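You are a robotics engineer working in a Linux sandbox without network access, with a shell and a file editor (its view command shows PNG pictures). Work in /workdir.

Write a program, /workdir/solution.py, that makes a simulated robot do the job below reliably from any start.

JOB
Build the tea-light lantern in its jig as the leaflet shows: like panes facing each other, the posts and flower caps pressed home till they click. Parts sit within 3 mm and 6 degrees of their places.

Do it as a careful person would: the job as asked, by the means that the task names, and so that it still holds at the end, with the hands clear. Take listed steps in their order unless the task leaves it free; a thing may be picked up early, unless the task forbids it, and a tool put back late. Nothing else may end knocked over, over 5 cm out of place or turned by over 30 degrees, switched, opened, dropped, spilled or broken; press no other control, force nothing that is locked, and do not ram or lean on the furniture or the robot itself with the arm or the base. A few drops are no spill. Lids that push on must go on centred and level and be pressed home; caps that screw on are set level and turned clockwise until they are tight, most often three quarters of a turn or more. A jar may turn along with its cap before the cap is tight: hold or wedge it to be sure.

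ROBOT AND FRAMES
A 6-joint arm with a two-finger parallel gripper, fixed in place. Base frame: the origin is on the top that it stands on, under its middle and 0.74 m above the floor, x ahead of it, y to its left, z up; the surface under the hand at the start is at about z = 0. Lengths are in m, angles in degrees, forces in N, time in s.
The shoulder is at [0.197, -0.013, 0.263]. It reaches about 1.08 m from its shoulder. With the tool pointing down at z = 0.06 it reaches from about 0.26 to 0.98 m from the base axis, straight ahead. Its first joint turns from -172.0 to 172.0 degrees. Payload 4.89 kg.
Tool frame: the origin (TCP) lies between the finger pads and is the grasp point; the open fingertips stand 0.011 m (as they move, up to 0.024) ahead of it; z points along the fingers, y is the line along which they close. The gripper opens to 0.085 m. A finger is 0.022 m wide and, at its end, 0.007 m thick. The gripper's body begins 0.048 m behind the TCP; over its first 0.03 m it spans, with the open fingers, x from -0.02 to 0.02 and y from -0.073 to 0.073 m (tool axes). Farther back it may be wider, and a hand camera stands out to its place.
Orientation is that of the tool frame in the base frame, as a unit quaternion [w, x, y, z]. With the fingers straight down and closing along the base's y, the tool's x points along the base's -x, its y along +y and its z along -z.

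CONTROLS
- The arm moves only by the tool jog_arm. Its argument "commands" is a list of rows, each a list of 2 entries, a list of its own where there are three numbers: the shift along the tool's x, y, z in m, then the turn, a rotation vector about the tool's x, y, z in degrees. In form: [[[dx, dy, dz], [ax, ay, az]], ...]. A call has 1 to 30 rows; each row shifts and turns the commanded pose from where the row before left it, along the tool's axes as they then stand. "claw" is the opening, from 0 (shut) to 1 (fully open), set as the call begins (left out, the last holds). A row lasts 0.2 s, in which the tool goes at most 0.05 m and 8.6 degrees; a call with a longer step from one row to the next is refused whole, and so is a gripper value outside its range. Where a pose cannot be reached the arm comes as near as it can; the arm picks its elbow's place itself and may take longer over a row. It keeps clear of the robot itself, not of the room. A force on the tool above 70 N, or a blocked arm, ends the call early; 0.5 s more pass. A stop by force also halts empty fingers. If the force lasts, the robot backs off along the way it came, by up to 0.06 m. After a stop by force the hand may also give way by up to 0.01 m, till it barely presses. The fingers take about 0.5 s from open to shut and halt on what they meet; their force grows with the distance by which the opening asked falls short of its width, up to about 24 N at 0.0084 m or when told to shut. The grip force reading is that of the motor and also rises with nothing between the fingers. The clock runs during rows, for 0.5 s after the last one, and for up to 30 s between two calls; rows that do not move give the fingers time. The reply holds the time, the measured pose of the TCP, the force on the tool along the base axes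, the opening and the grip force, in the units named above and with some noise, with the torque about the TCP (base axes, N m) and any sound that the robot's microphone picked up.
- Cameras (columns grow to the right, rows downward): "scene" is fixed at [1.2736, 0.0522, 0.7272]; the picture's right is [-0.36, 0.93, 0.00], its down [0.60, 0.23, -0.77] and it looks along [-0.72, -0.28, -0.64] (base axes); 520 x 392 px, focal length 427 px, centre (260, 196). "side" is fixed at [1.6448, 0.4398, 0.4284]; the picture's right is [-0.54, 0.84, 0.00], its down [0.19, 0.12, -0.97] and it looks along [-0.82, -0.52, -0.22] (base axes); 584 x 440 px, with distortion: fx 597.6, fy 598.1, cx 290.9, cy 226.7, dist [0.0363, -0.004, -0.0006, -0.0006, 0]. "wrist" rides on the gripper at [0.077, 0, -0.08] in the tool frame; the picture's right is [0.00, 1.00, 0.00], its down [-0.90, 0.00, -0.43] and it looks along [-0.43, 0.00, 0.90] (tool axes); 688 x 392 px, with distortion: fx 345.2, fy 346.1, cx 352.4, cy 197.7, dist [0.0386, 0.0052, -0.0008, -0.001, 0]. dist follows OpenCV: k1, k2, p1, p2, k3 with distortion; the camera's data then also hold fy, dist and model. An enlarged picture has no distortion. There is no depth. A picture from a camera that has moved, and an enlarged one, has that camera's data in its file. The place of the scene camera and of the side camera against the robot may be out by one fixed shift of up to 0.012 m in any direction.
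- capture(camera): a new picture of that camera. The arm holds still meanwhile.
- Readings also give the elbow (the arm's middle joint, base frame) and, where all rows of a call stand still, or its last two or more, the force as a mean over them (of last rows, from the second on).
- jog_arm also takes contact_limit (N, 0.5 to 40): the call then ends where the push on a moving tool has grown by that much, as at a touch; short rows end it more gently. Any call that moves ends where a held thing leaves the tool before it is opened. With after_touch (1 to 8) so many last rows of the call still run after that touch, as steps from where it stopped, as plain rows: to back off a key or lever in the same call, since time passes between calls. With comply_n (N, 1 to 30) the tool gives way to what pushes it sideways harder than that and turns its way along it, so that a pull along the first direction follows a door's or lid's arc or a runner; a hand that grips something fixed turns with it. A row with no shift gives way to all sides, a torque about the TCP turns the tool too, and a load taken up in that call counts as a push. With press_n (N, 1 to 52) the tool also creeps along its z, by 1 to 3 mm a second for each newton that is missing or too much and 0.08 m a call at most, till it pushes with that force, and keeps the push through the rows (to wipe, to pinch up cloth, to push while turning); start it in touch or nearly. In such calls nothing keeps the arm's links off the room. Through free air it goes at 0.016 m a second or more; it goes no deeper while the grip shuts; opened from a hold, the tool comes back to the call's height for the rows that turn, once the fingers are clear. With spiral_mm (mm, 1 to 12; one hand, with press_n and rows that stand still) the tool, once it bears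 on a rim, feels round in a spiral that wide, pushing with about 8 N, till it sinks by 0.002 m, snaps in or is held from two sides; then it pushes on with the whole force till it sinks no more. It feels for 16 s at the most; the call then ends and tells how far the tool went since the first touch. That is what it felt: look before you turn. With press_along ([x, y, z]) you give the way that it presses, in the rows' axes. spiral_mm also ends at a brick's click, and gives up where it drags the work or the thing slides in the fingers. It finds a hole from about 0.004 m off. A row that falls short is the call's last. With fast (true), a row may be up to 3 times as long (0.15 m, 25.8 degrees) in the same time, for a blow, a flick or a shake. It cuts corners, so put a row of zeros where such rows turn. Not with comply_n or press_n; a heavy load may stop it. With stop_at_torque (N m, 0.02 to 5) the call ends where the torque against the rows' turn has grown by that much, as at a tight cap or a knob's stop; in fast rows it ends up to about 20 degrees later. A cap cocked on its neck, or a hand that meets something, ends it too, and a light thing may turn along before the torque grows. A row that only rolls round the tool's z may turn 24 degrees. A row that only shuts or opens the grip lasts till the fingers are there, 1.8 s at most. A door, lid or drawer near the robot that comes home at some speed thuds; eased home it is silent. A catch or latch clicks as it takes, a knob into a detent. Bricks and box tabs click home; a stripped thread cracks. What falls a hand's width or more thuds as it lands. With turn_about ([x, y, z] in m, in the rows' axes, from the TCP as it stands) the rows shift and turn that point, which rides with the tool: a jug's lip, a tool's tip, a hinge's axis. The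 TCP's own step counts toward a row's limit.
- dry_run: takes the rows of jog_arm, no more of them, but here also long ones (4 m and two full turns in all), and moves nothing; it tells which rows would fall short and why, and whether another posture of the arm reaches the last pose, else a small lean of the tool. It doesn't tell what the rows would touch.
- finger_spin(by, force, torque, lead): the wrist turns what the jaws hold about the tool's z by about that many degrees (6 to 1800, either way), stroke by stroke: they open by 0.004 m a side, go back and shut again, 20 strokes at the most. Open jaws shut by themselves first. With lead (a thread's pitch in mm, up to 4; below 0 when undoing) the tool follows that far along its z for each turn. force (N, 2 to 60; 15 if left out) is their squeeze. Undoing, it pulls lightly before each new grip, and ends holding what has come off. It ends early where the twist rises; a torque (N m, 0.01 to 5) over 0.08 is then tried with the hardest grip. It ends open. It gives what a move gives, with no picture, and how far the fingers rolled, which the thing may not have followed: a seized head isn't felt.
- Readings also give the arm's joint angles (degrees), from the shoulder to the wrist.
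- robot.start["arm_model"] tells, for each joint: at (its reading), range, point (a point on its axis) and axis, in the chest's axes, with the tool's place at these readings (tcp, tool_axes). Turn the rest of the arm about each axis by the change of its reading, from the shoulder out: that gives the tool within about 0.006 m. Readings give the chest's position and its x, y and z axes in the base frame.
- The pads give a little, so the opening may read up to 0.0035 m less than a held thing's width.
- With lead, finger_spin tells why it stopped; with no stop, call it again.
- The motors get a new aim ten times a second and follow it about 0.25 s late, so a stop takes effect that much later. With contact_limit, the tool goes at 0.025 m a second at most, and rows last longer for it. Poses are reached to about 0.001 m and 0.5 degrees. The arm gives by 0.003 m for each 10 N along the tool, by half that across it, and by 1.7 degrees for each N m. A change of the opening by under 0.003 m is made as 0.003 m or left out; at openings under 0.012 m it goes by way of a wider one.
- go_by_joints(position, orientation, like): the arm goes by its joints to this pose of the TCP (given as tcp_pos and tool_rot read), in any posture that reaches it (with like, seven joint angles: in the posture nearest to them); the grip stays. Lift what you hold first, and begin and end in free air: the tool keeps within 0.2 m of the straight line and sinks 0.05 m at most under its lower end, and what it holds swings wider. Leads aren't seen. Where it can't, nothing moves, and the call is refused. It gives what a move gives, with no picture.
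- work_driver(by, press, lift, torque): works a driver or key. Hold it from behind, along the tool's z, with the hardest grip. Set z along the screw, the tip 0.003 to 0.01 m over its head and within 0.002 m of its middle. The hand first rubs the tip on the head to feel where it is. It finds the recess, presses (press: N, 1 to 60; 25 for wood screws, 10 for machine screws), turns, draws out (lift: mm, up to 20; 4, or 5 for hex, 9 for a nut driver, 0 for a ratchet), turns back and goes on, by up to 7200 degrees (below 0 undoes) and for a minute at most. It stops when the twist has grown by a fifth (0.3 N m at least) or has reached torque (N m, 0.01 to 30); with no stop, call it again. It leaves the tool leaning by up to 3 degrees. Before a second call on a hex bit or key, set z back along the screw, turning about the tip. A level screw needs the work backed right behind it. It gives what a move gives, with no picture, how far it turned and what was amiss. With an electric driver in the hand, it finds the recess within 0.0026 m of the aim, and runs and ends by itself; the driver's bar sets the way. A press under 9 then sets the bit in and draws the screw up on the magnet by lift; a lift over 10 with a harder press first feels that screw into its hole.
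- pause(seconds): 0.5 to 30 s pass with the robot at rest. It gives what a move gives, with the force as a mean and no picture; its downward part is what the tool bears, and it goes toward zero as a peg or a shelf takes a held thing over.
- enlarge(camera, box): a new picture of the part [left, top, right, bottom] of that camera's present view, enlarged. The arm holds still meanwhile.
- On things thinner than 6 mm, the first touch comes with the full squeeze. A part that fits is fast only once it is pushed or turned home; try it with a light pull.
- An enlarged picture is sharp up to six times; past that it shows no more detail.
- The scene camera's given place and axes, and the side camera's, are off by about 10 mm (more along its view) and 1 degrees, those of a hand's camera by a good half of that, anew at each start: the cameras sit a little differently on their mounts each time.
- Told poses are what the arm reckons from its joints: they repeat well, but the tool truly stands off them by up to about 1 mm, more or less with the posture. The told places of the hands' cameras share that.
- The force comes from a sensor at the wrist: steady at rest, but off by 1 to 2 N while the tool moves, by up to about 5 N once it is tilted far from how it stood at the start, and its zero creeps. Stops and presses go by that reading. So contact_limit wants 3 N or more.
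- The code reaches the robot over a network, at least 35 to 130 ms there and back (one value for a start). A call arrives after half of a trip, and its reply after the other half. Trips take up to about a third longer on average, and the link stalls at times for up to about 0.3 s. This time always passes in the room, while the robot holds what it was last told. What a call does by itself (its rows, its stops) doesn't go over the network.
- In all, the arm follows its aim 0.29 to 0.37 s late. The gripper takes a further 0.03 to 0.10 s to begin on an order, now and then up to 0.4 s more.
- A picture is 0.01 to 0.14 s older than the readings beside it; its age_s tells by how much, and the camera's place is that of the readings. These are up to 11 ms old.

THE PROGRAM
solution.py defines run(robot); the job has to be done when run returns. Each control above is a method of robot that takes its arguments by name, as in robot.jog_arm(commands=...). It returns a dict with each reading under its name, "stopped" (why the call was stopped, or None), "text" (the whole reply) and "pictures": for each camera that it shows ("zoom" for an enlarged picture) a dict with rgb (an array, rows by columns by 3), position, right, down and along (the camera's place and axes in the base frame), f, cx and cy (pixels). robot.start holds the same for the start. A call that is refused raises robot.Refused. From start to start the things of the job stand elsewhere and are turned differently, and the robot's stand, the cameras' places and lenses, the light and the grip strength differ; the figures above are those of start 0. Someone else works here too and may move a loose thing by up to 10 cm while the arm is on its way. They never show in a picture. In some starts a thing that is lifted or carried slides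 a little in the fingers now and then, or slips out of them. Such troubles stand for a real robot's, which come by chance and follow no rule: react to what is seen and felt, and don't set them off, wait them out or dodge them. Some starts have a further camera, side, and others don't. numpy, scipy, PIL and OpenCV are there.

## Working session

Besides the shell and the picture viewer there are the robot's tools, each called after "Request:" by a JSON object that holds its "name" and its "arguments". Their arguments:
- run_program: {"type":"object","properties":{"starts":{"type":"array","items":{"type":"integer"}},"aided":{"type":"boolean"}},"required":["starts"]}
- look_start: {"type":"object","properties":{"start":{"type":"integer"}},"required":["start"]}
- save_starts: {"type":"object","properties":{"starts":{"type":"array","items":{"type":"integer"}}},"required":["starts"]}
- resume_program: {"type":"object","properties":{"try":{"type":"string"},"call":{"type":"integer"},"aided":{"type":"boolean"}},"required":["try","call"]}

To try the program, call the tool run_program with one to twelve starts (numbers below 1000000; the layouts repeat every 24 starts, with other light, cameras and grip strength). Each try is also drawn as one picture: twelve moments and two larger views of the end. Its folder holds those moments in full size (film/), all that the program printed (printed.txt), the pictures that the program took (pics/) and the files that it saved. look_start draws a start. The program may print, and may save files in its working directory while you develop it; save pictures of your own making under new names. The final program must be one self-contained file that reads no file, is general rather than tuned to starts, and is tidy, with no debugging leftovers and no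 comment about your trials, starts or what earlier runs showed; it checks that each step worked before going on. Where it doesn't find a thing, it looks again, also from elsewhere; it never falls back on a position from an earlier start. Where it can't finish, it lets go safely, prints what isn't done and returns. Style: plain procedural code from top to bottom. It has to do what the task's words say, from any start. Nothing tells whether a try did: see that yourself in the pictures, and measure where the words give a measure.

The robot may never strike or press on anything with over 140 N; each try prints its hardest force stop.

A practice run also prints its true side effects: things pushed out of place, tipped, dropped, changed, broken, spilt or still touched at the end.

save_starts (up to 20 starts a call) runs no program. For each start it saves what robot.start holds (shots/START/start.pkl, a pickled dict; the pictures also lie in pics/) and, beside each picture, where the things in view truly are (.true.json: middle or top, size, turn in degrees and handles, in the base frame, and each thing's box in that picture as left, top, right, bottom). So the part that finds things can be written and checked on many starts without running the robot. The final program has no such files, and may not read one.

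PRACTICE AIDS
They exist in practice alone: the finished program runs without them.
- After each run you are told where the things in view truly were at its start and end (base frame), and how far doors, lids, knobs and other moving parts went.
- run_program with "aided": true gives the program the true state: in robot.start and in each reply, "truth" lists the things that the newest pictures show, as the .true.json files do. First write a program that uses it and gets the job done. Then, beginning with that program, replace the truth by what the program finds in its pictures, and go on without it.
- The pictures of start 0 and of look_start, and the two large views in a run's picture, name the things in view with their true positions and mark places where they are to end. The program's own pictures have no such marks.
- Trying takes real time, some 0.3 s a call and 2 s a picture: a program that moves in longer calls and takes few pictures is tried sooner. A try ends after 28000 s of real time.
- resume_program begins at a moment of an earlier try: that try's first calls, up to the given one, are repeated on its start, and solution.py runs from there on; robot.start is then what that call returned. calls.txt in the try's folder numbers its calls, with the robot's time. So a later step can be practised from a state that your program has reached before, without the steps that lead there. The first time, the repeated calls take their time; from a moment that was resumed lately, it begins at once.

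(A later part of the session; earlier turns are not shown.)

Request:
{"name": "run_program", "arguments": {"starts": [134,135,136,137,138,139,140,141,142,143,144,145]}}

```text
start 134: the program ran to its end; ended at 568 s after 362 calls; force stops 0; side effects: none; picture: runs/059_start134/film.png
truly, at the start (base frame, m): brass cup middle [0.111, -0.45, 0.006], turned -131.0 degrees; pink tea light middle [0.166, -0.62, 0.008], turned 136.0 degrees; orange pane middle [0.287, -0.801, 0.054], turned -91.0 degrees; blue pane middle [0.286, -0.916, 0.054], turned -91.0 degrees; orange pane middle [0.343, -0.917, 0.054], turned -91.0 degrees; blue pane middle [0.344, -0.802, 0.054], turned -91.0 degrees; roof frame middle [0.394, -0.322, 0.011], turned 4.0 degrees; corner post middle [0.175, -0.766, 0.068], turned -89.0 degrees; corner post middle [0.176, -0.821, 0.068], turned -89.0 degrees; corner post middle [0.177, -0.876, 0.068], turned -89.0 degrees; corner post middle [0.178, -0.931, 0.068], turned -89.0 degrees; flower cap middle [0.265, -0.159, 0.026], turned -72.0 degrees; flower cap middle [0.314, -0.143, 0.026], turned -22.0 degrees; flower cap middle [0.363, -0.126, 0.026], turned 28.0 degrees; flower cap middle [0.413, -0.11, 0.026], turned 78.0 degrees; peg strip middle [0.339, -0.134, 0.014], turned -72.0 degrees
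truly, at the end (base frame, m): brass cup middle [0.285, -0.551, 0.033], turned -116.0 degrees; pink tea light middle [0.286, -0.551, 0.037], turned 137.0 degrees; orange pane middle [0.333, -0.551, 0.075], turned -90.0 degrees; blue pane middle [0.286, -0.599, 0.075], turned 0.0 degrees; orange pane middle [0.236, -0.55, 0.075], turned -90.0 degrees; blue pane middle [0.285, -0.503, 0.075], turned -180.0 degrees; roof frame middle [0.285, -0.551, 0.136], turned 0.0 degrees; corner post middle [0.333, -0.503, 0.075], turned -90.0 degrees; corner post middle [0.333, -0.599, 0.075], turned -90.0 degrees; corner post middle [0.237, -0.503, 0.075], turned -90.0 degrees; corner post middle [0.237, -0.599, 0.075], turned 0.0 degrees; flower cap middle [0.237, -0.599, 0.144], turned -120.0 degrees; flower cap middle [0.238, -0.503, 0.144], turned -56.0 degrees; flower cap middle [0.334, -0.503, 0.144], turned 11.0 degrees; flower cap middle [0.333, -0.599, 0.144], turned 45.0 degrees; lantern foot middle [0.285, -0.551, 0.02], turned -90.0 degrees
The post: it slipped out of the fingers.
The lantern is built.

start 135: the program ran to its end; ended at 493 s after 337 calls; force stops 0; side effects: none; picture: runs/059_start135/film.png
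truly, at the start (base frame, m): brass cup middle [0.722, -0.217, 0.006], turned 25.0 degrees; pink tea light middle [0.476, -0.148, 0.008], turned -67.0 degrees; orange pane middle [0.307, -0.409, 0.054], turned 171.0 degrees; blue pane middle [0.194, -0.392, 0.054], turned 171.0 degrees; orange pane middle [0.185, -0.448, 0.054], turned 171.0 degrees; blue pane middle [0.299, -0.465, 0.054], turned 171.0 degrees; roof frame middle [0.718, -0.341, 0.011], turned 171.0 degrees; corner post middle [0.313, -0.182, 0.068], turned -160.0 degrees; corner post middle [0.261, -0.201, 0.068], turned -160.0 degrees; corner post middle [0.21, -0.22, 0.068], turned -160.0 degrees; corner post middle [0.158, -0.24, 0.068], turned -160.0 degrees; flower cap middle [0.935, -0.195, 0.026], turned -178.0 degrees; flower cap middle [0.937, -0.247, 0.026], turned -128.0 degrees; flower cap middle [0.939, -0.299, 0.026], turned -78.0 degrees; flower cap middle [0.94, -0.351, 0.026], turned -28.0 degrees; pane stand middle [0.246, -0.428, 0.013], turned 171.0 degrees
truly, at the end (base frame, m): brass cup middle [0.551, -0.285, 0.033], turned 11.0 degrees; pink tea light middle [0.55, -0.285, 0.037], turned -80.0 degrees; orange pane middle [0.551, -0.332, 0.075], turned 180.0 degrees; blue pane middle [0.502, -0.285, 0.075], turned -90.0 degrees; orange pane middle [0.551, -0.237, 0.075], turned 180.0 degrees; blue pane middle [0.599, -0.284, 0.075], turned -90.0 degrees; roof frame middle [0.55, -0.285, 0.136], turned -180.0 degrees; corner post middle [0.502, -0.333, 0.075], turned -180.0 degrees; corner post middle [0.598, -0.333, 0.075], turned -90.0 degrees; corner post middle [0.599, -0.237, 0.075], turned -90.0 degrees; corner post middle [0.503, -0.237, 0.075], turned -90.0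 degrees; flower cap middle [0.503, -0.333, 0.144], turned 165.0 degrees; flower cap middle [0.599, -0.333, 0.144], turned -160.0 degrees; flower cap middle [0.502, -0.237, 0.144], turned -111.0 degrees; flower cap middle [0.598, -0.237, 0.144], turned -60.0 degrees; lantern foot middle [0.55, -0.285, 0.02], turned 180.0 degrees
The lantern is built.

start 136: the program ran to its end; ended at 525 s after 337 calls; force stops 0; side effects: none; picture: runs/059_start136/film.png
truly, at the start (base frame, m): brass cup middle [0.525, 0.437, 0.006], turned 87.0 degrees; pink tea light middle [0.834, 0.643, 0.008], turned 172.0 degrees; orange pane middle [0.437, 0.021, 0.054], turned -152.0 degrees; blue pane middle [0.336, -0.034, 0.054], turned -152.0 degrees; orange pane middle [0.363, -0.084, 0.054], turned -152.0 degrees; blue pane middle [0.464, -0.029, 0.054], turned -152.0 degrees; roof frame middle [0.859, 0.267, 0.011], turned -145.0 degrees; corner post middle [0.346, 0.306, 0.068], turned -115.0 degrees; corner post middle [0.323, 0.256, 0.068], turned -115.0 degrees; corner post middle [0.3, 0.206, 0.068], turned -115.0 degrees; corner post middle [0.277, 0.156, 0.068], turned -115.0 degrees; flower cap middle [0.625, 0.558, 0.026], turned -118.0 degrees; flower cap middle [0.671, 0.534, 0.026], turned -68.0 degrees; flower cap middle [0.717, 0.509, 0.026], turned -18.0 degrees; flower cap middle [0.763, 0.484, 0.026], turned 32.0 degrees; lantern foot middle [0.555, 0.223, 0.02], turned -135.0 degrees
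truly, at the end (base frame, m): brass cup middle [0.556, 0.223, 0.033], turned 75.0 degrees; pink tea light middle [0.555, 0.224, 0.037], turned -171.0 degrees; orange pane middle [0.589, 0.19, 0.075], turned -135.0 degrees; blue pane middle [0.522, 0.189, 0.075], turned -45.0 degrees; orange pane middle [0.521, 0.257, 0.075], turned -135.0 degrees; blue pane middle [0.589, 0.258, 0.075], turned -45.0 degrees; roof frame middle [0.556, 0.223, 0.136], turned -135.0 degrees; corner post middle [0.556, 0.155, 0.075], turned -134.0 degrees; corner post middle [0.623, 0.223, 0.075], turned -135.0 degrees; corner post middle [0.555, 0.291, 0.075], turned -135.0 degrees; corner post middle [0.487, 0.223, 0.075], turned -135.0 degrees; flower cap middle [0.556, 0.155, 0.144], turned -150.0 degrees; flower cap middle [0.555, 0.291, 0.144], turned -100.0 degrees; flower cap middle [0.488, 0.223, 0.144], turned -20.0 degrees; flower cap middle [0.623, 0.223, 0.144], turned 15.0 degrees; lantern foot middle [0.555, 0.223, 0.02], turned -135.0 degrees
The lantern is built.

start 137: the program ran to its end; ended at 521 s after 345 calls; force stops 0; side effects: none; picture: runs/059_start137/film.png
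truly, at the start (base frame, m): brass cup middle [0.468, 0.32, 0.006], turned 84.0 degrees; pink tea light middle [0.669, 0.044, 0.008], turned -179.0 degrees; orange pane middle [0.543, 0.003, 0.054], turned -139.0 degrees; blue pane middle [0.456, -0.072, 0.054], turned -139.0 degrees; orange pane middle [0.494, -0.116, 0.054], turned -139.0 degrees; blue pane middle [0.581, -0.04, 0.054], turned -139.0 degrees; roof frame middle [0.789, 0.262, 0.011], turned -53.0 degrees; corner post middle [0.462, 0.071, 0.068], turned -128.0 degrees; corner post middle [0.428, 0.027, 0.068], turned -128.0 degrees; corner post middle [0.394, -0.016, 0.068], turned -128.0 degrees; corner post middle [0.36, -0.059, 0.068], turned -128.0 degrees; flower cap middle [0.804, 0.491, 0.026], turned -148.0 degrees; flower cap middle [0.832, 0.447, 0.026], turned -98.0 degrees; flower cap middle [0.859, 0.403, 0.026], turned -48.0 degrees; flower cap middle [0.886, 0.359, 0.026], turned 2.0 degrees; lantern foot middle [0.59, 0.187, 0.02], turned -135.0 degrees
truly, at the end (base frame, m): brass cup middle [0.592, 0.187, 0.033], turned 68.0 degrees; pink tea light middle [0.591, 0.188, 0.037], turned -148.0 degrees; orange pane middle [0.557, 0.222, 0.075], turned -135.0 degrees; blue pane middle [0.557, 0.153, 0.075], turned -45.0 degrees; orange pane middle [0.625, 0.153, 0.075], turned -135.0 degrees; blue pane middle [0.625, 0.222, 0.075], turned -45.0 degrees; roof frame middle [0.591, 0.188, 0.136], turned -45.0 degrees; corner post middle [0.659, 0.187, 0.075], turned -136.0 degrees; corner post middle [0.591, 0.255, 0.075], turned -135.0 degrees; corner post middle [0.591, 0.12, 0.075], turned -136.0 degrees; corner post middle [0.523, 0.188, 0.075], turned -45.0 degrees; flower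 cap middle [0.524, 0.188, 0.144], turned -151.0 degrees; flower cap middle [0.592, 0.256, 0.144], turned -116.0 degrees; flower cap middle [0.659, 0.187, 0.144], turned -65.0 degrees; flower cap middle [0.591, 0.12, 0.144], turned -15.0 degrees; lantern foot middle [0.591, 0.187, 0.02], turned -135.0 degrees
The lantern is built.

start 138: the program ran to its end; ended at 497 s after 342 calls; force stops 0; side effects: none; picture: runs/059_start138/film.png
truly, at the start (base frame, m): brass cup middle [0.418, -0.444, 0.006], turned -3.0 degrees; pink tea light middle [0.372, -0.237, 0.008], turned 118.0 degrees; orange pane middle [0.332, -0.771, 0.054], turned -66.0 degrees; blue pane middle [0.379, -0.876, 0.054], turned -66.0 degrees; orange pane middle [0.431, -0.853, 0.054], turned -66.0 degrees; blue pane middle [0.384, -0.748, 0.054], turned -66.0 degrees; roof frame middle [0.307, -0.358, 0.011], turned 2.0 degrees; corner post middle [0.085, -0.722, 0.068], turned -81.0 degrees; corner post middle [0.094, -0.776, 0.068], turned -81.0 degrees; corner post middle [0.102, -0.83, 0.068], turned -81.0 degrees; corner post middle [0.111, -0.885, 0.068], turned -81.0 degrees; flower cap middle [0.25, -0.132, 0.026], turned -98.0 degrees; flower cap middle [0.302, -0.139, 0.026], turned -48.0 degrees; flower cap middle [0.353, -0.146, 0.026], turned 2.0 degrees; flower cap middle [0.405, -0.153, 0.026], turned 52.0 degrees; peg strip middle [0.327, -0.142, 0.014], turned -98.0 degrees
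truly, at the end (base frame, m): brass cup middle [0.286, -0.551, 0.033], turned -17.0 degrees; pink tea light middle [0.285, -0.551, 0.037], turned 87.0 degrees; orange pane middle [0.333, -0.55, 0.075], turned -90.0 degrees; blue pane middle [0.286, -0.598, 0.075], turned 0.0 degrees; orange pane middle [0.237, -0.55, 0.075], turned -90.0 degrees; blue pane middle [0.286, -0.503, 0.075], turned 0.0 degrees; roof frame middle [0.285, -0.551, 0.136], turned 0.0 degrees; corner post middle [0.237, -0.502, 0.075], turned -90.0 degrees; corner post middle [0.333, -0.502, 0.075], turned -90.0 degrees; corner post middle [0.333, -0.598, 0.075], turned -89.0 degrees; corner post middle [0.237, -0.598, 0.075], turned -90.0 degrees; flower cap middle [0.237, -0.599, 0.144], turned -105.0 degrees; flower cap middle [0.237, -0.503, 0.144], turned -56.0 degrees; flower cap middle [0.333, -0.503, 0.144], turned -4.0 degrees; flower cap middle [0.333, -0.599, 0.144], turned 45.0 degrees; lantern foot middle [0.285, -0.55, 0.02], turned -90.0 degrees
The lantern is built.

start 139: the program ran to its end; ended at 515 s after 345 calls; force stops 0; side effects: none; picture: runs/059_start139/film.png
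truly, at the start (base frame, m): brass cup middle [0.541, 0.485, 0.006], turned -15.0 degrees; pink tea light middle [0.707, 0.445, 0.008], turned 95.0 degrees; orange pane middle [0.462, -0.024, 0.054], turned -125.0 degrees; blue pane middle [0.396, -0.118, 0.054], turned -125.0 degrees; orange pane middle [0.442, -0.151, 0.054], turned -125.0 degrees; blue pane middle [0.508, -0.057, 0.054], turned -125.0 degrees; roof frame middle [0.785, 0.331, 0.011], turned 74.0 degrees; corner post middle [0.383, 0.152, 0.068], turned -117.0 degrees; corner post middle [0.358, 0.103, 0.068], turned -117.0 degrees; corner post middle [0.333, 0.054, 0.068], turned -117.0 degrees; corner post middle [0.308, 0.005, 0.068], turned -117.0 degrees; flower cap middle [0.83, 0.501, 0.026], turned -139.0 degrees; flower cap middle [0.864, 0.462, 0.026], turned -89.0 degrees; flower cap middle [0.898, 0.422, 0.026], turned -39.0 degrees; flower cap middle [0.933, 0.383, 0.026], turned 11.0 degrees; lantern foot middle [0.59, 0.187, 0.02], turned -135.0 degrees
truly, at the end (base frame, m): brass cup middle [0.591, 0.188, 0.033], turned -45.0 degrees; pink tea light middle [0.59, 0.188, 0.037], turned 65.0 degrees; orange pane middle [0.625, 0.154, 0.075], turned -135.0 degrees; blue pane middle [0.557, 0.153, 0.075], turned -45.0 degrees; orange pane middle [0.558, 0.222, 0.075], turned -135.0 degrees; blue pane middle [0.624, 0.222, 0.075], turned -45.0 degrees; roof frame middle [0.591, 0.188, 0.136], turned 45.0 degrees; corner post middle [0.591, 0.12, 0.075], turned -136.0 degrees; corner post middle [0.659, 0.188, 0.075], turned -135.0 degrees; corner post middle [0.591, 0.256, 0.075], turned -135.0 degrees; corner post middle [0.523, 0.188, 0.075], turned -45.0 degrees; flower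 cap middle [0.591, 0.12, 0.144], turned -167.0 degrees; flower cap middle [0.659, 0.188, 0.144], turned -115.0 degrees; flower cap middle [0.523, 0.188, 0.144], turned -65.0 degrees; flower cap middle [0.592, 0.256, 0.144], turned -15.0 degrees; lantern foot middle [0.591, 0.188, 0.02], turned -135.0 degrees
The lantern is built.

start 140: the program ran to its end; ended at 530 s after 352 calls; force stops 0; side effects: none; picture: runs/059_start140/film.png
truly, at the start (base frame, m): brass cup middle [0.43, 0.313, 0.006], turned 99.0 degrees; pink tea light middle [0.689, 0.122, 0.008], turned 3.0 degrees; orange pane middle [0.482, 0.076, 0.054], turned -133.0 degrees; blue pane middle [0.404, -0.009, 0.054], turned -133.0 degrees; orange pane middle [0.446, -0.047, 0.054], turned -133.0 degrees; blue pane middle [0.524, 0.037, 0.054], turned -133.0 degrees; roof frame middle [0.835, 0.284, 0.011], turned -133.0 degrees; corner post middle [0.406, 0.176, 0.068], turned -157.0 degrees; corner post middle [0.355, 0.155, 0.068], turned -157.0 degrees; corner post middle [0.305, 0.134, 0.068], turned -157.0 degrees; corner post middle [0.254, 0.112, 0.068], turned -157.0 degrees; flower cap middle [0.725, 0.529, 0.026], turned -170.0 degrees; flower cap middle [0.733, 0.478, 0.026], turned -120.0 degrees; flower cap middle [0.742, 0.427, 0.026], turned -70.0 degrees; flower cap middle [0.751, 0.375, 0.026], turned -20.0 degrees; pane stand middle [0.464, 0.014, 0.013], turned -133.0 degrees
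truly, at the end (base frame, m): brass cup middle [0.592, 0.188, 0.033], turned 84.0 degrees; pink tea light middle [0.592, 0.188, 0.037], turned 5.0 degrees; orange pane middle [0.626, 0.154, 0.075], turned -135.0 degrees; blue pane middle [0.557, 0.154, 0.075], turned -45.0 degrees; orange pane middle [0.558, 0.221, 0.075], turned -135.0 degrees; blue pane middle [0.625, 0.221, 0.075], turned -45.0 degrees; roof frame middle [0.592, 0.188, 0.136], turned -135.0 degrees; corner post middle [0.591, 0.12, 0.075], turned -135.0 degrees; corner post middle [0.659, 0.188, 0.075], turned -135.0 degrees; corner post middle [0.591, 0.255, 0.075], turned -135.0 degrees; corner post middle [0.523, 0.187, 0.075], turned -135.0 degrees; flower cap middle [0.524, 0.188, 0.144], turned 135.0 degrees; flower cap middle [0.592, 0.256, 0.144], turned -131.0 degrees; flower cap middle [0.66, 0.188, 0.144], turned -96.0 degrees; flower cap middle [0.592, 0.12, 0.144], turned -45.0 degrees; lantern foot middle [0.591, 0.187, 0.02], turned -135.0 degrees
The lantern is built.

start 141: the program ran to its end; ended at 523 s after 341 calls; force stops 0; side effects: none; picture: runs/059_start141/film.png
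truly, at the start (base frame, m): brass cup middle [0.665, -0.4, 0.006], turned -118.0 degrees; pink tea light middle [0.792, -0.019, 0.008], turned -12.0 degrees; orange pane middle [0.378, -0.364, 0.054], turned -174.0 degrees; blue pane middle [0.263, -0.377, 0.054], turned -174.0 degrees; orange pane middle [0.27, -0.434, 0.054], turned -174.0 degrees; blue pane middle [0.384, -0.421, 0.054], turned -174.0 degrees; roof frame middle [0.736, -0.262, 0.011], turned -167.0 degrees; corner post middle [0.419, -0.105, 0.068], turned -175.0 degrees; corner post middle [0.365, -0.11, 0.068], turned -175.0 degrees; corner post middle [0.31, -0.114, 0.068], turned -175.0 degrees; corner post middle [0.255, -0.119, 0.068], turned -175.0 degrees; flower cap middle [0.924, -0.181, 0.026], turned -143.0 degrees; flower cap middle [0.955, -0.223, 0.026], turned -93.0 degrees; flower cap middle [0.986, -0.265, 0.026], turned -43.0 degrees; flower cap middle [1.018, -0.306, 0.026], turned 7.0 degrees; post stand middle [0.337, -0.112, 0.01], turned -175.0 degrees
truly, at the end (base frame, m): brass cup middle [0.551, -0.285, 0.033], turned -119.0 degrees; pink tea light middle [0.551, -0.286, 0.037], turned -57.0 degrees; orange pane middle [0.551, -0.237, 0.075], turned 180.0 degrees; blue pane middle [0.502, -0.286, 0.075], turned -90.0 degrees; orange pane middle [0.551, -0.334, 0.075], turned 180.0 degrees; blue pane middle [0.599, -0.286, 0.075], turned -90.0 degrees; roof frame middle [0.55, -0.286, 0.136], turned 180.0 degrees; corner post middle [0.502, -0.333, 0.075], turned 180.0 degrees; corner post middle [0.598, -0.334, 0.075], turned 180.0 degrees; corner post middle [0.599, -0.238, 0.075], turned 180.0 degrees; corner post middle [0.503, -0.237, 0.075], turned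 -90.0 degrees; flower cap middle [0.502, -0.333, 0.144], turned -165.0 degrees; flower cap middle [0.598, -0.334, 0.144], turned -130.0 degrees; flower cap middle [0.598, -0.238, 0.144], turned -64.0 degrees; flower cap middle [0.502, -0.237, 0.144], turned -15.0 degrees; lantern foot middle [0.55, -0.285, 0.02], turned 180.0 degrees
The lantern is built.

start 142: the program ran to its end; ended at 515 s after 346 calls; force stops 0; side effects: none; picture: runs/059_start142/film.png
truly, at the start (base frame, m): brass cup middle [0.437, -0.432, 0.006], turned 28.0 degrees; pink tea light middle [0.789, -0.108, 0.008], turned -111.0 degrees; orange pane middle [0.306, -0.341, 0.054], turned -169.0 degrees; blue pane middle [0.193, -0.363, 0.054], turned -169.0 degrees; orange pane middle [0.204, -0.419, 0.054], turned -169.0 degrees; blue pane middle [0.317, -0.397, 0.054], turned -169.0 degrees; roof frame middle [0.74, -0.249, 0.011], turned -170.0 degrees; corner post middle [0.438, -0.128, 0.068], turned -169.0 degrees; corner post middle [0.384, -0.139, 0.068], turned -169.0 degrees; corner post middle [0.33, -0.15, 0.068], turned -169.0 degrees; corner post middle [0.276, -0.161, 0.068], turned -169.0 degrees; flower cap middle [0.927, -0.192, 0.026], turned -142.0 degrees; flower cap middle [0.959, -0.233, 0.026], turned -92.0 degrees; flower cap middle [0.991, -0.275, 0.026], turned -42.0 degrees; flower cap middle [1.023, -0.316, 0.026], turned 8.0 degrees; post stand middle [0.357, -0.145, 0.01], turned -169.0 degrees
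truly, at the end (base frame, m): brass cup middle [0.551, -0.285, 0.033], turned 43.0 degrees; pink tea light middle [0.552, -0.286, 0.037], turned -142.0 degrees; orange pane middle [0.551, -0.238, 0.075], turned 180.0 degrees; blue pane middle [0.503, -0.286, 0.075], turned -90.0 degrees; orange pane middle [0.551, -0.333, 0.075], turned 180.0 degrees; blue pane middle [0.598, -0.286, 0.075], turned -90.0 degrees; roof frame middle [0.551, -0.286, 0.136], turned 180.0 degrees; corner post middle [0.599, -0.334, 0.075], turned 180.0 degrees; corner post middle [0.503, -0.334, 0.075], turned -180.0 degrees; corner post middle [0.599, -0.238, 0.075], turned -180.0 degrees; corner post middle [0.503, -0.238, 0.075], turned -90.0 degrees; flower cap middle [0.503, -0.334, 0.144], turned -165.0 degrees; flower cap middle [0.599, -0.334, 0.144], turned -115.0 degrees; flower cap middle [0.599, -0.238, 0.144], turned -51.0 degrees; flower cap middle [0.503, -0.238, 0.144], turned -15.0 degrees; lantern foot middle [0.551, -0.286, 0.02], turned 180.0 degrees
The lantern is built.

start 143: the program ran to its end; ended at 532 s after 344 calls; force stops 0; side effects: none; picture: runs/059_start143/film.png
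truly, at the start (base frame, m): brass cup middle [0.389, 0.247, 0.006], turned 153.0 degrees; pink tea light middle [0.548, 0.31, 0.008], turned -149.0 degrees; orange pane middle [0.526, -0.04, 0.054], turned -159.0 degrees; blue pane middle [0.419, -0.082, 0.054], turned -159.0 degrees; orange pane middle [0.44, -0.135, 0.054], turned -159.0 degrees; blue pane middle [0.547, -0.093, 0.054], turned -159.0 degrees; roof frame middle [0.811, 0.291, 0.011], turned -125.0 degrees; corner post middle [0.384, 0.086, 0.068], turned -119.0 degrees; corner post middle [0.357, 0.038, 0.068], turned -119.0 degrees; corner post middle [0.331, -0.01, 0.068], turned -119.0 degrees; corner post middle [0.304, -0.058, 0.068], turned -119.0 degrees; flower cap middle [0.814, 0.608, 0.026], turned -171.0 degrees; flower cap middle [0.822, 0.556, 0.026], turned -121.0 degrees; flower cap middle [0.83, 0.505, 0.026], turned -71.0 degrees; flower cap middle [0.838, 0.454, 0.026], turned -21.0 degrees; post stand middle [0.344, 0.014, 0.01], turned -119.0 degrees
truly, at the end (base frame, m): brass cup middle [0.591, 0.187, 0.033], turned 133.0 degrees; pink tea light middle [0.591, 0.188, 0.037], turned -147.0 degrees; orange pane middle [0.626, 0.153, 0.075], turned -135.0 degrees; blue pane middle [0.558, 0.153, 0.075], turned -45.0 degrees; orange pane middle [0.557, 0.221, 0.075], turned -135.0 degrees; blue pane middle [0.625, 0.222, 0.075], turned -45.0 degrees; roof frame middle [0.592, 0.188, 0.136], turned -135.0 degrees; corner post middle [0.591, 0.12, 0.075], turned -135.0 degrees; corner post middle [0.659, 0.188, 0.075], turned -135.0 degrees; corner post middle [0.591, 0.255, 0.075], turned -45.0 degrees; corner post middle [0.523, 0.188, 0.075], turned -45.0 degrees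; flower cap middle [0.524, 0.188, 0.144], turned 164.0 degrees; flower cap middle [0.592, 0.255, 0.144], turned -145.0 degrees; flower cap middle [0.66, 0.188, 0.144], turned -95.0 degrees; flower cap middle [0.592, 0.12, 0.144], turned -60.0 degrees; lantern foot middle [0.591, 0.188, 0.02], turned -135.0 degrees
The cup: it slipped out of the fingers.
The lantern is built.

start 144: the program ran to its end; ended at 512 s after 338 calls; force stops 0; side effects: none; picture: runs/059_start144/film.png
truly, at the start (base frame, m): brass cup middle [0.489, -0.433, 0.006], turned 7.0 degrees; pink tea light middle [0.929, -0.476, 0.008], turned -53.0 degrees; orange pane middle [0.347, -0.329, 0.054], turned -162.0 degrees; blue pane middle [0.238, -0.364, 0.054], turned -162.0 degrees; orange pane middle [0.255, -0.418, 0.054], turned -162.0 degrees; blue pane middle [0.364, -0.384, 0.054], turned -162.0 degrees; roof frame middle [0.777, -0.284, 0.011], turned -53.0 degrees; corner post middle [0.496, -0.146, 0.068], turned 163.0 degrees; corner post middle [0.443, -0.13, 0.068], turned 163.0 degrees; corner post middle [0.39, -0.114, 0.068], turned 163.0 degrees; corner post middle [0.338, -0.098, 0.068], turned 163.0 degrees; flower cap middle [0.935, -0.227, 0.026], turned 180.0 degrees; flower cap middle [0.935, -0.279, 0.026], turned -130.0 degrees; flower cap middle [0.935, -0.331, 0.026], turned -80.0 degrees; flower cap middle [0.935, -0.383, 0.026], turned -30.0 degrees; glue bottle middle [-0.05, -0.665, 0.088], turned -160.0 degrees
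truly, at the end (base frame, m): brass cup middle [0.55, -0.287, 0.033], turned 16.0 degrees; pink tea light middle [0.551, -0.286, 0.037], turned -42.0 degrees; orange pane middle [0.55, -0.334, 0.075], turned 180.0 degrees; blue pane middle [0.503, -0.286, 0.075], turned -90.0 degrees; orange pane middle [0.55, -0.238, 0.075], turned -180.0 degrees; blue pane middle [0.598, -0.286, 0.075], turned -90.0 degrees; roof frame middle [0.551, -0.286, 0.136], turned -90.0 degrees; corner post middle [0.598, -0.238, 0.075], turned 180.0 degrees; corner post middle [0.598, -0.334, 0.075], turned 180.0 degrees; corner post middle [0.502, -0.334, 0.075], turned -180.0 degrees; corner post middle [0.502, -0.238, 0.075], turned 180.0 degrees; flower cap middle [0.503, -0.334, 0.144], turned 165.0 degrees; flower cap middle [0.599, -0.334, 0.144], turned -144.0 degrees; flower cap middle [0.503, -0.238, 0.144], turned -94.0 degrees; flower cap middle [0.599, -0.238, 0.144], turned -59.0 degrees; lantern foot middle [0.55, -0.286, 0.02], turned 180.0 degrees
The lantern is built.

start 145: the program ran to its end; ended at 673 s after 398 calls; force stops 0; side effects: none; picture: runs/059_start145/film.png
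truly, at the start (base frame, m): brass cup middle [0.801, -0.182, 0.006], turned 99.0 degrees; pink tea light middle [1.06, -0.29, 0.008], turned 101.0 degrees; orange pane middle [0.376, -0.397, 0.054], turned -173.0 degrees; blue pane middle [0.262, -0.411, 0.054], turned -173.0 degrees; orange pane middle [0.268, -0.468, 0.054], turned -173.0 degrees; blue pane middle [0.382, -0.454, 0.054], turned -173.0 degrees; roof frame middle [0.543, -0.081, 0.011], turned 176.0 degrees; corner post middle [0.402, -0.294, 0.068], turned -172.0 degrees; corner post middle [0.347, -0.302, 0.068], turned -172.0 degrees; corner post middle [0.293, -0.31, 0.068], turned -172.0 degrees; corner post middle [0.239, -0.317, 0.068], turned -172.0 degrees; flower cap middle [0.941, -0.238, 0.026], turned -180.0 degrees; flower cap middle [0.941, -0.29, 0.026], turned -130.0 degrees; flower cap middle [0.942, -0.342, 0.026], turned -80.0 degrees; flower cap middle [0.942, -0.394, 0.026], turned -30.0 degrees; lantern foot middle [0.55, -0.285, 0.02], turned 180.0 degrees
truly, at the end (base frame, m): brass cup middle [0.551, -0.286, 0.033], turned 82.0 degrees; pink tea light middle [0.551, -0.286, 0.037], turned 101.0 degrees; orange pane middle [0.551, -0.238, 0.075], turned 179.0 degrees; blue pane middle [0.502, -0.285, 0.075], turned -90.0 degrees; orange pane middle [0.55, -0.334, 0.075], turned 180.0 degrees; blue pane middle [0.599, -0.286, 0.075], turned -90.0 degrees; roof frame middle [0.551, -0.285, 0.136], turned 180.0 degrees; corner post middle [0.502, -0.333, 0.075], turned 180.0 degrees; corner post middle [0.598, -0.334, 0.075], turned 180.0 degrees; corner post middle [0.599, -0.238, 0.075], turned 180.0 degrees; corner post middle [0.503, -0.237, 0.075], turned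 0.0 degrees; flower cap middle [0.502, -0.333, 0.144], turned 150.0 degrees; flower cap middle [0.598, -0.334, 0.144], turned -145.0 degrees; flower cap middle [0.503, -0.237, 0.144], turned -111.0 degrees; flower cap middle [0.599, -0.238, 0.144], turned -45.0 degrees; lantern foot middle [0.55, -0.285, 0.02], turned 180.0 degrees
The post: it slipped out of the fingers.
The post: it has to be put down and taken anew.
The lantern is built.
```

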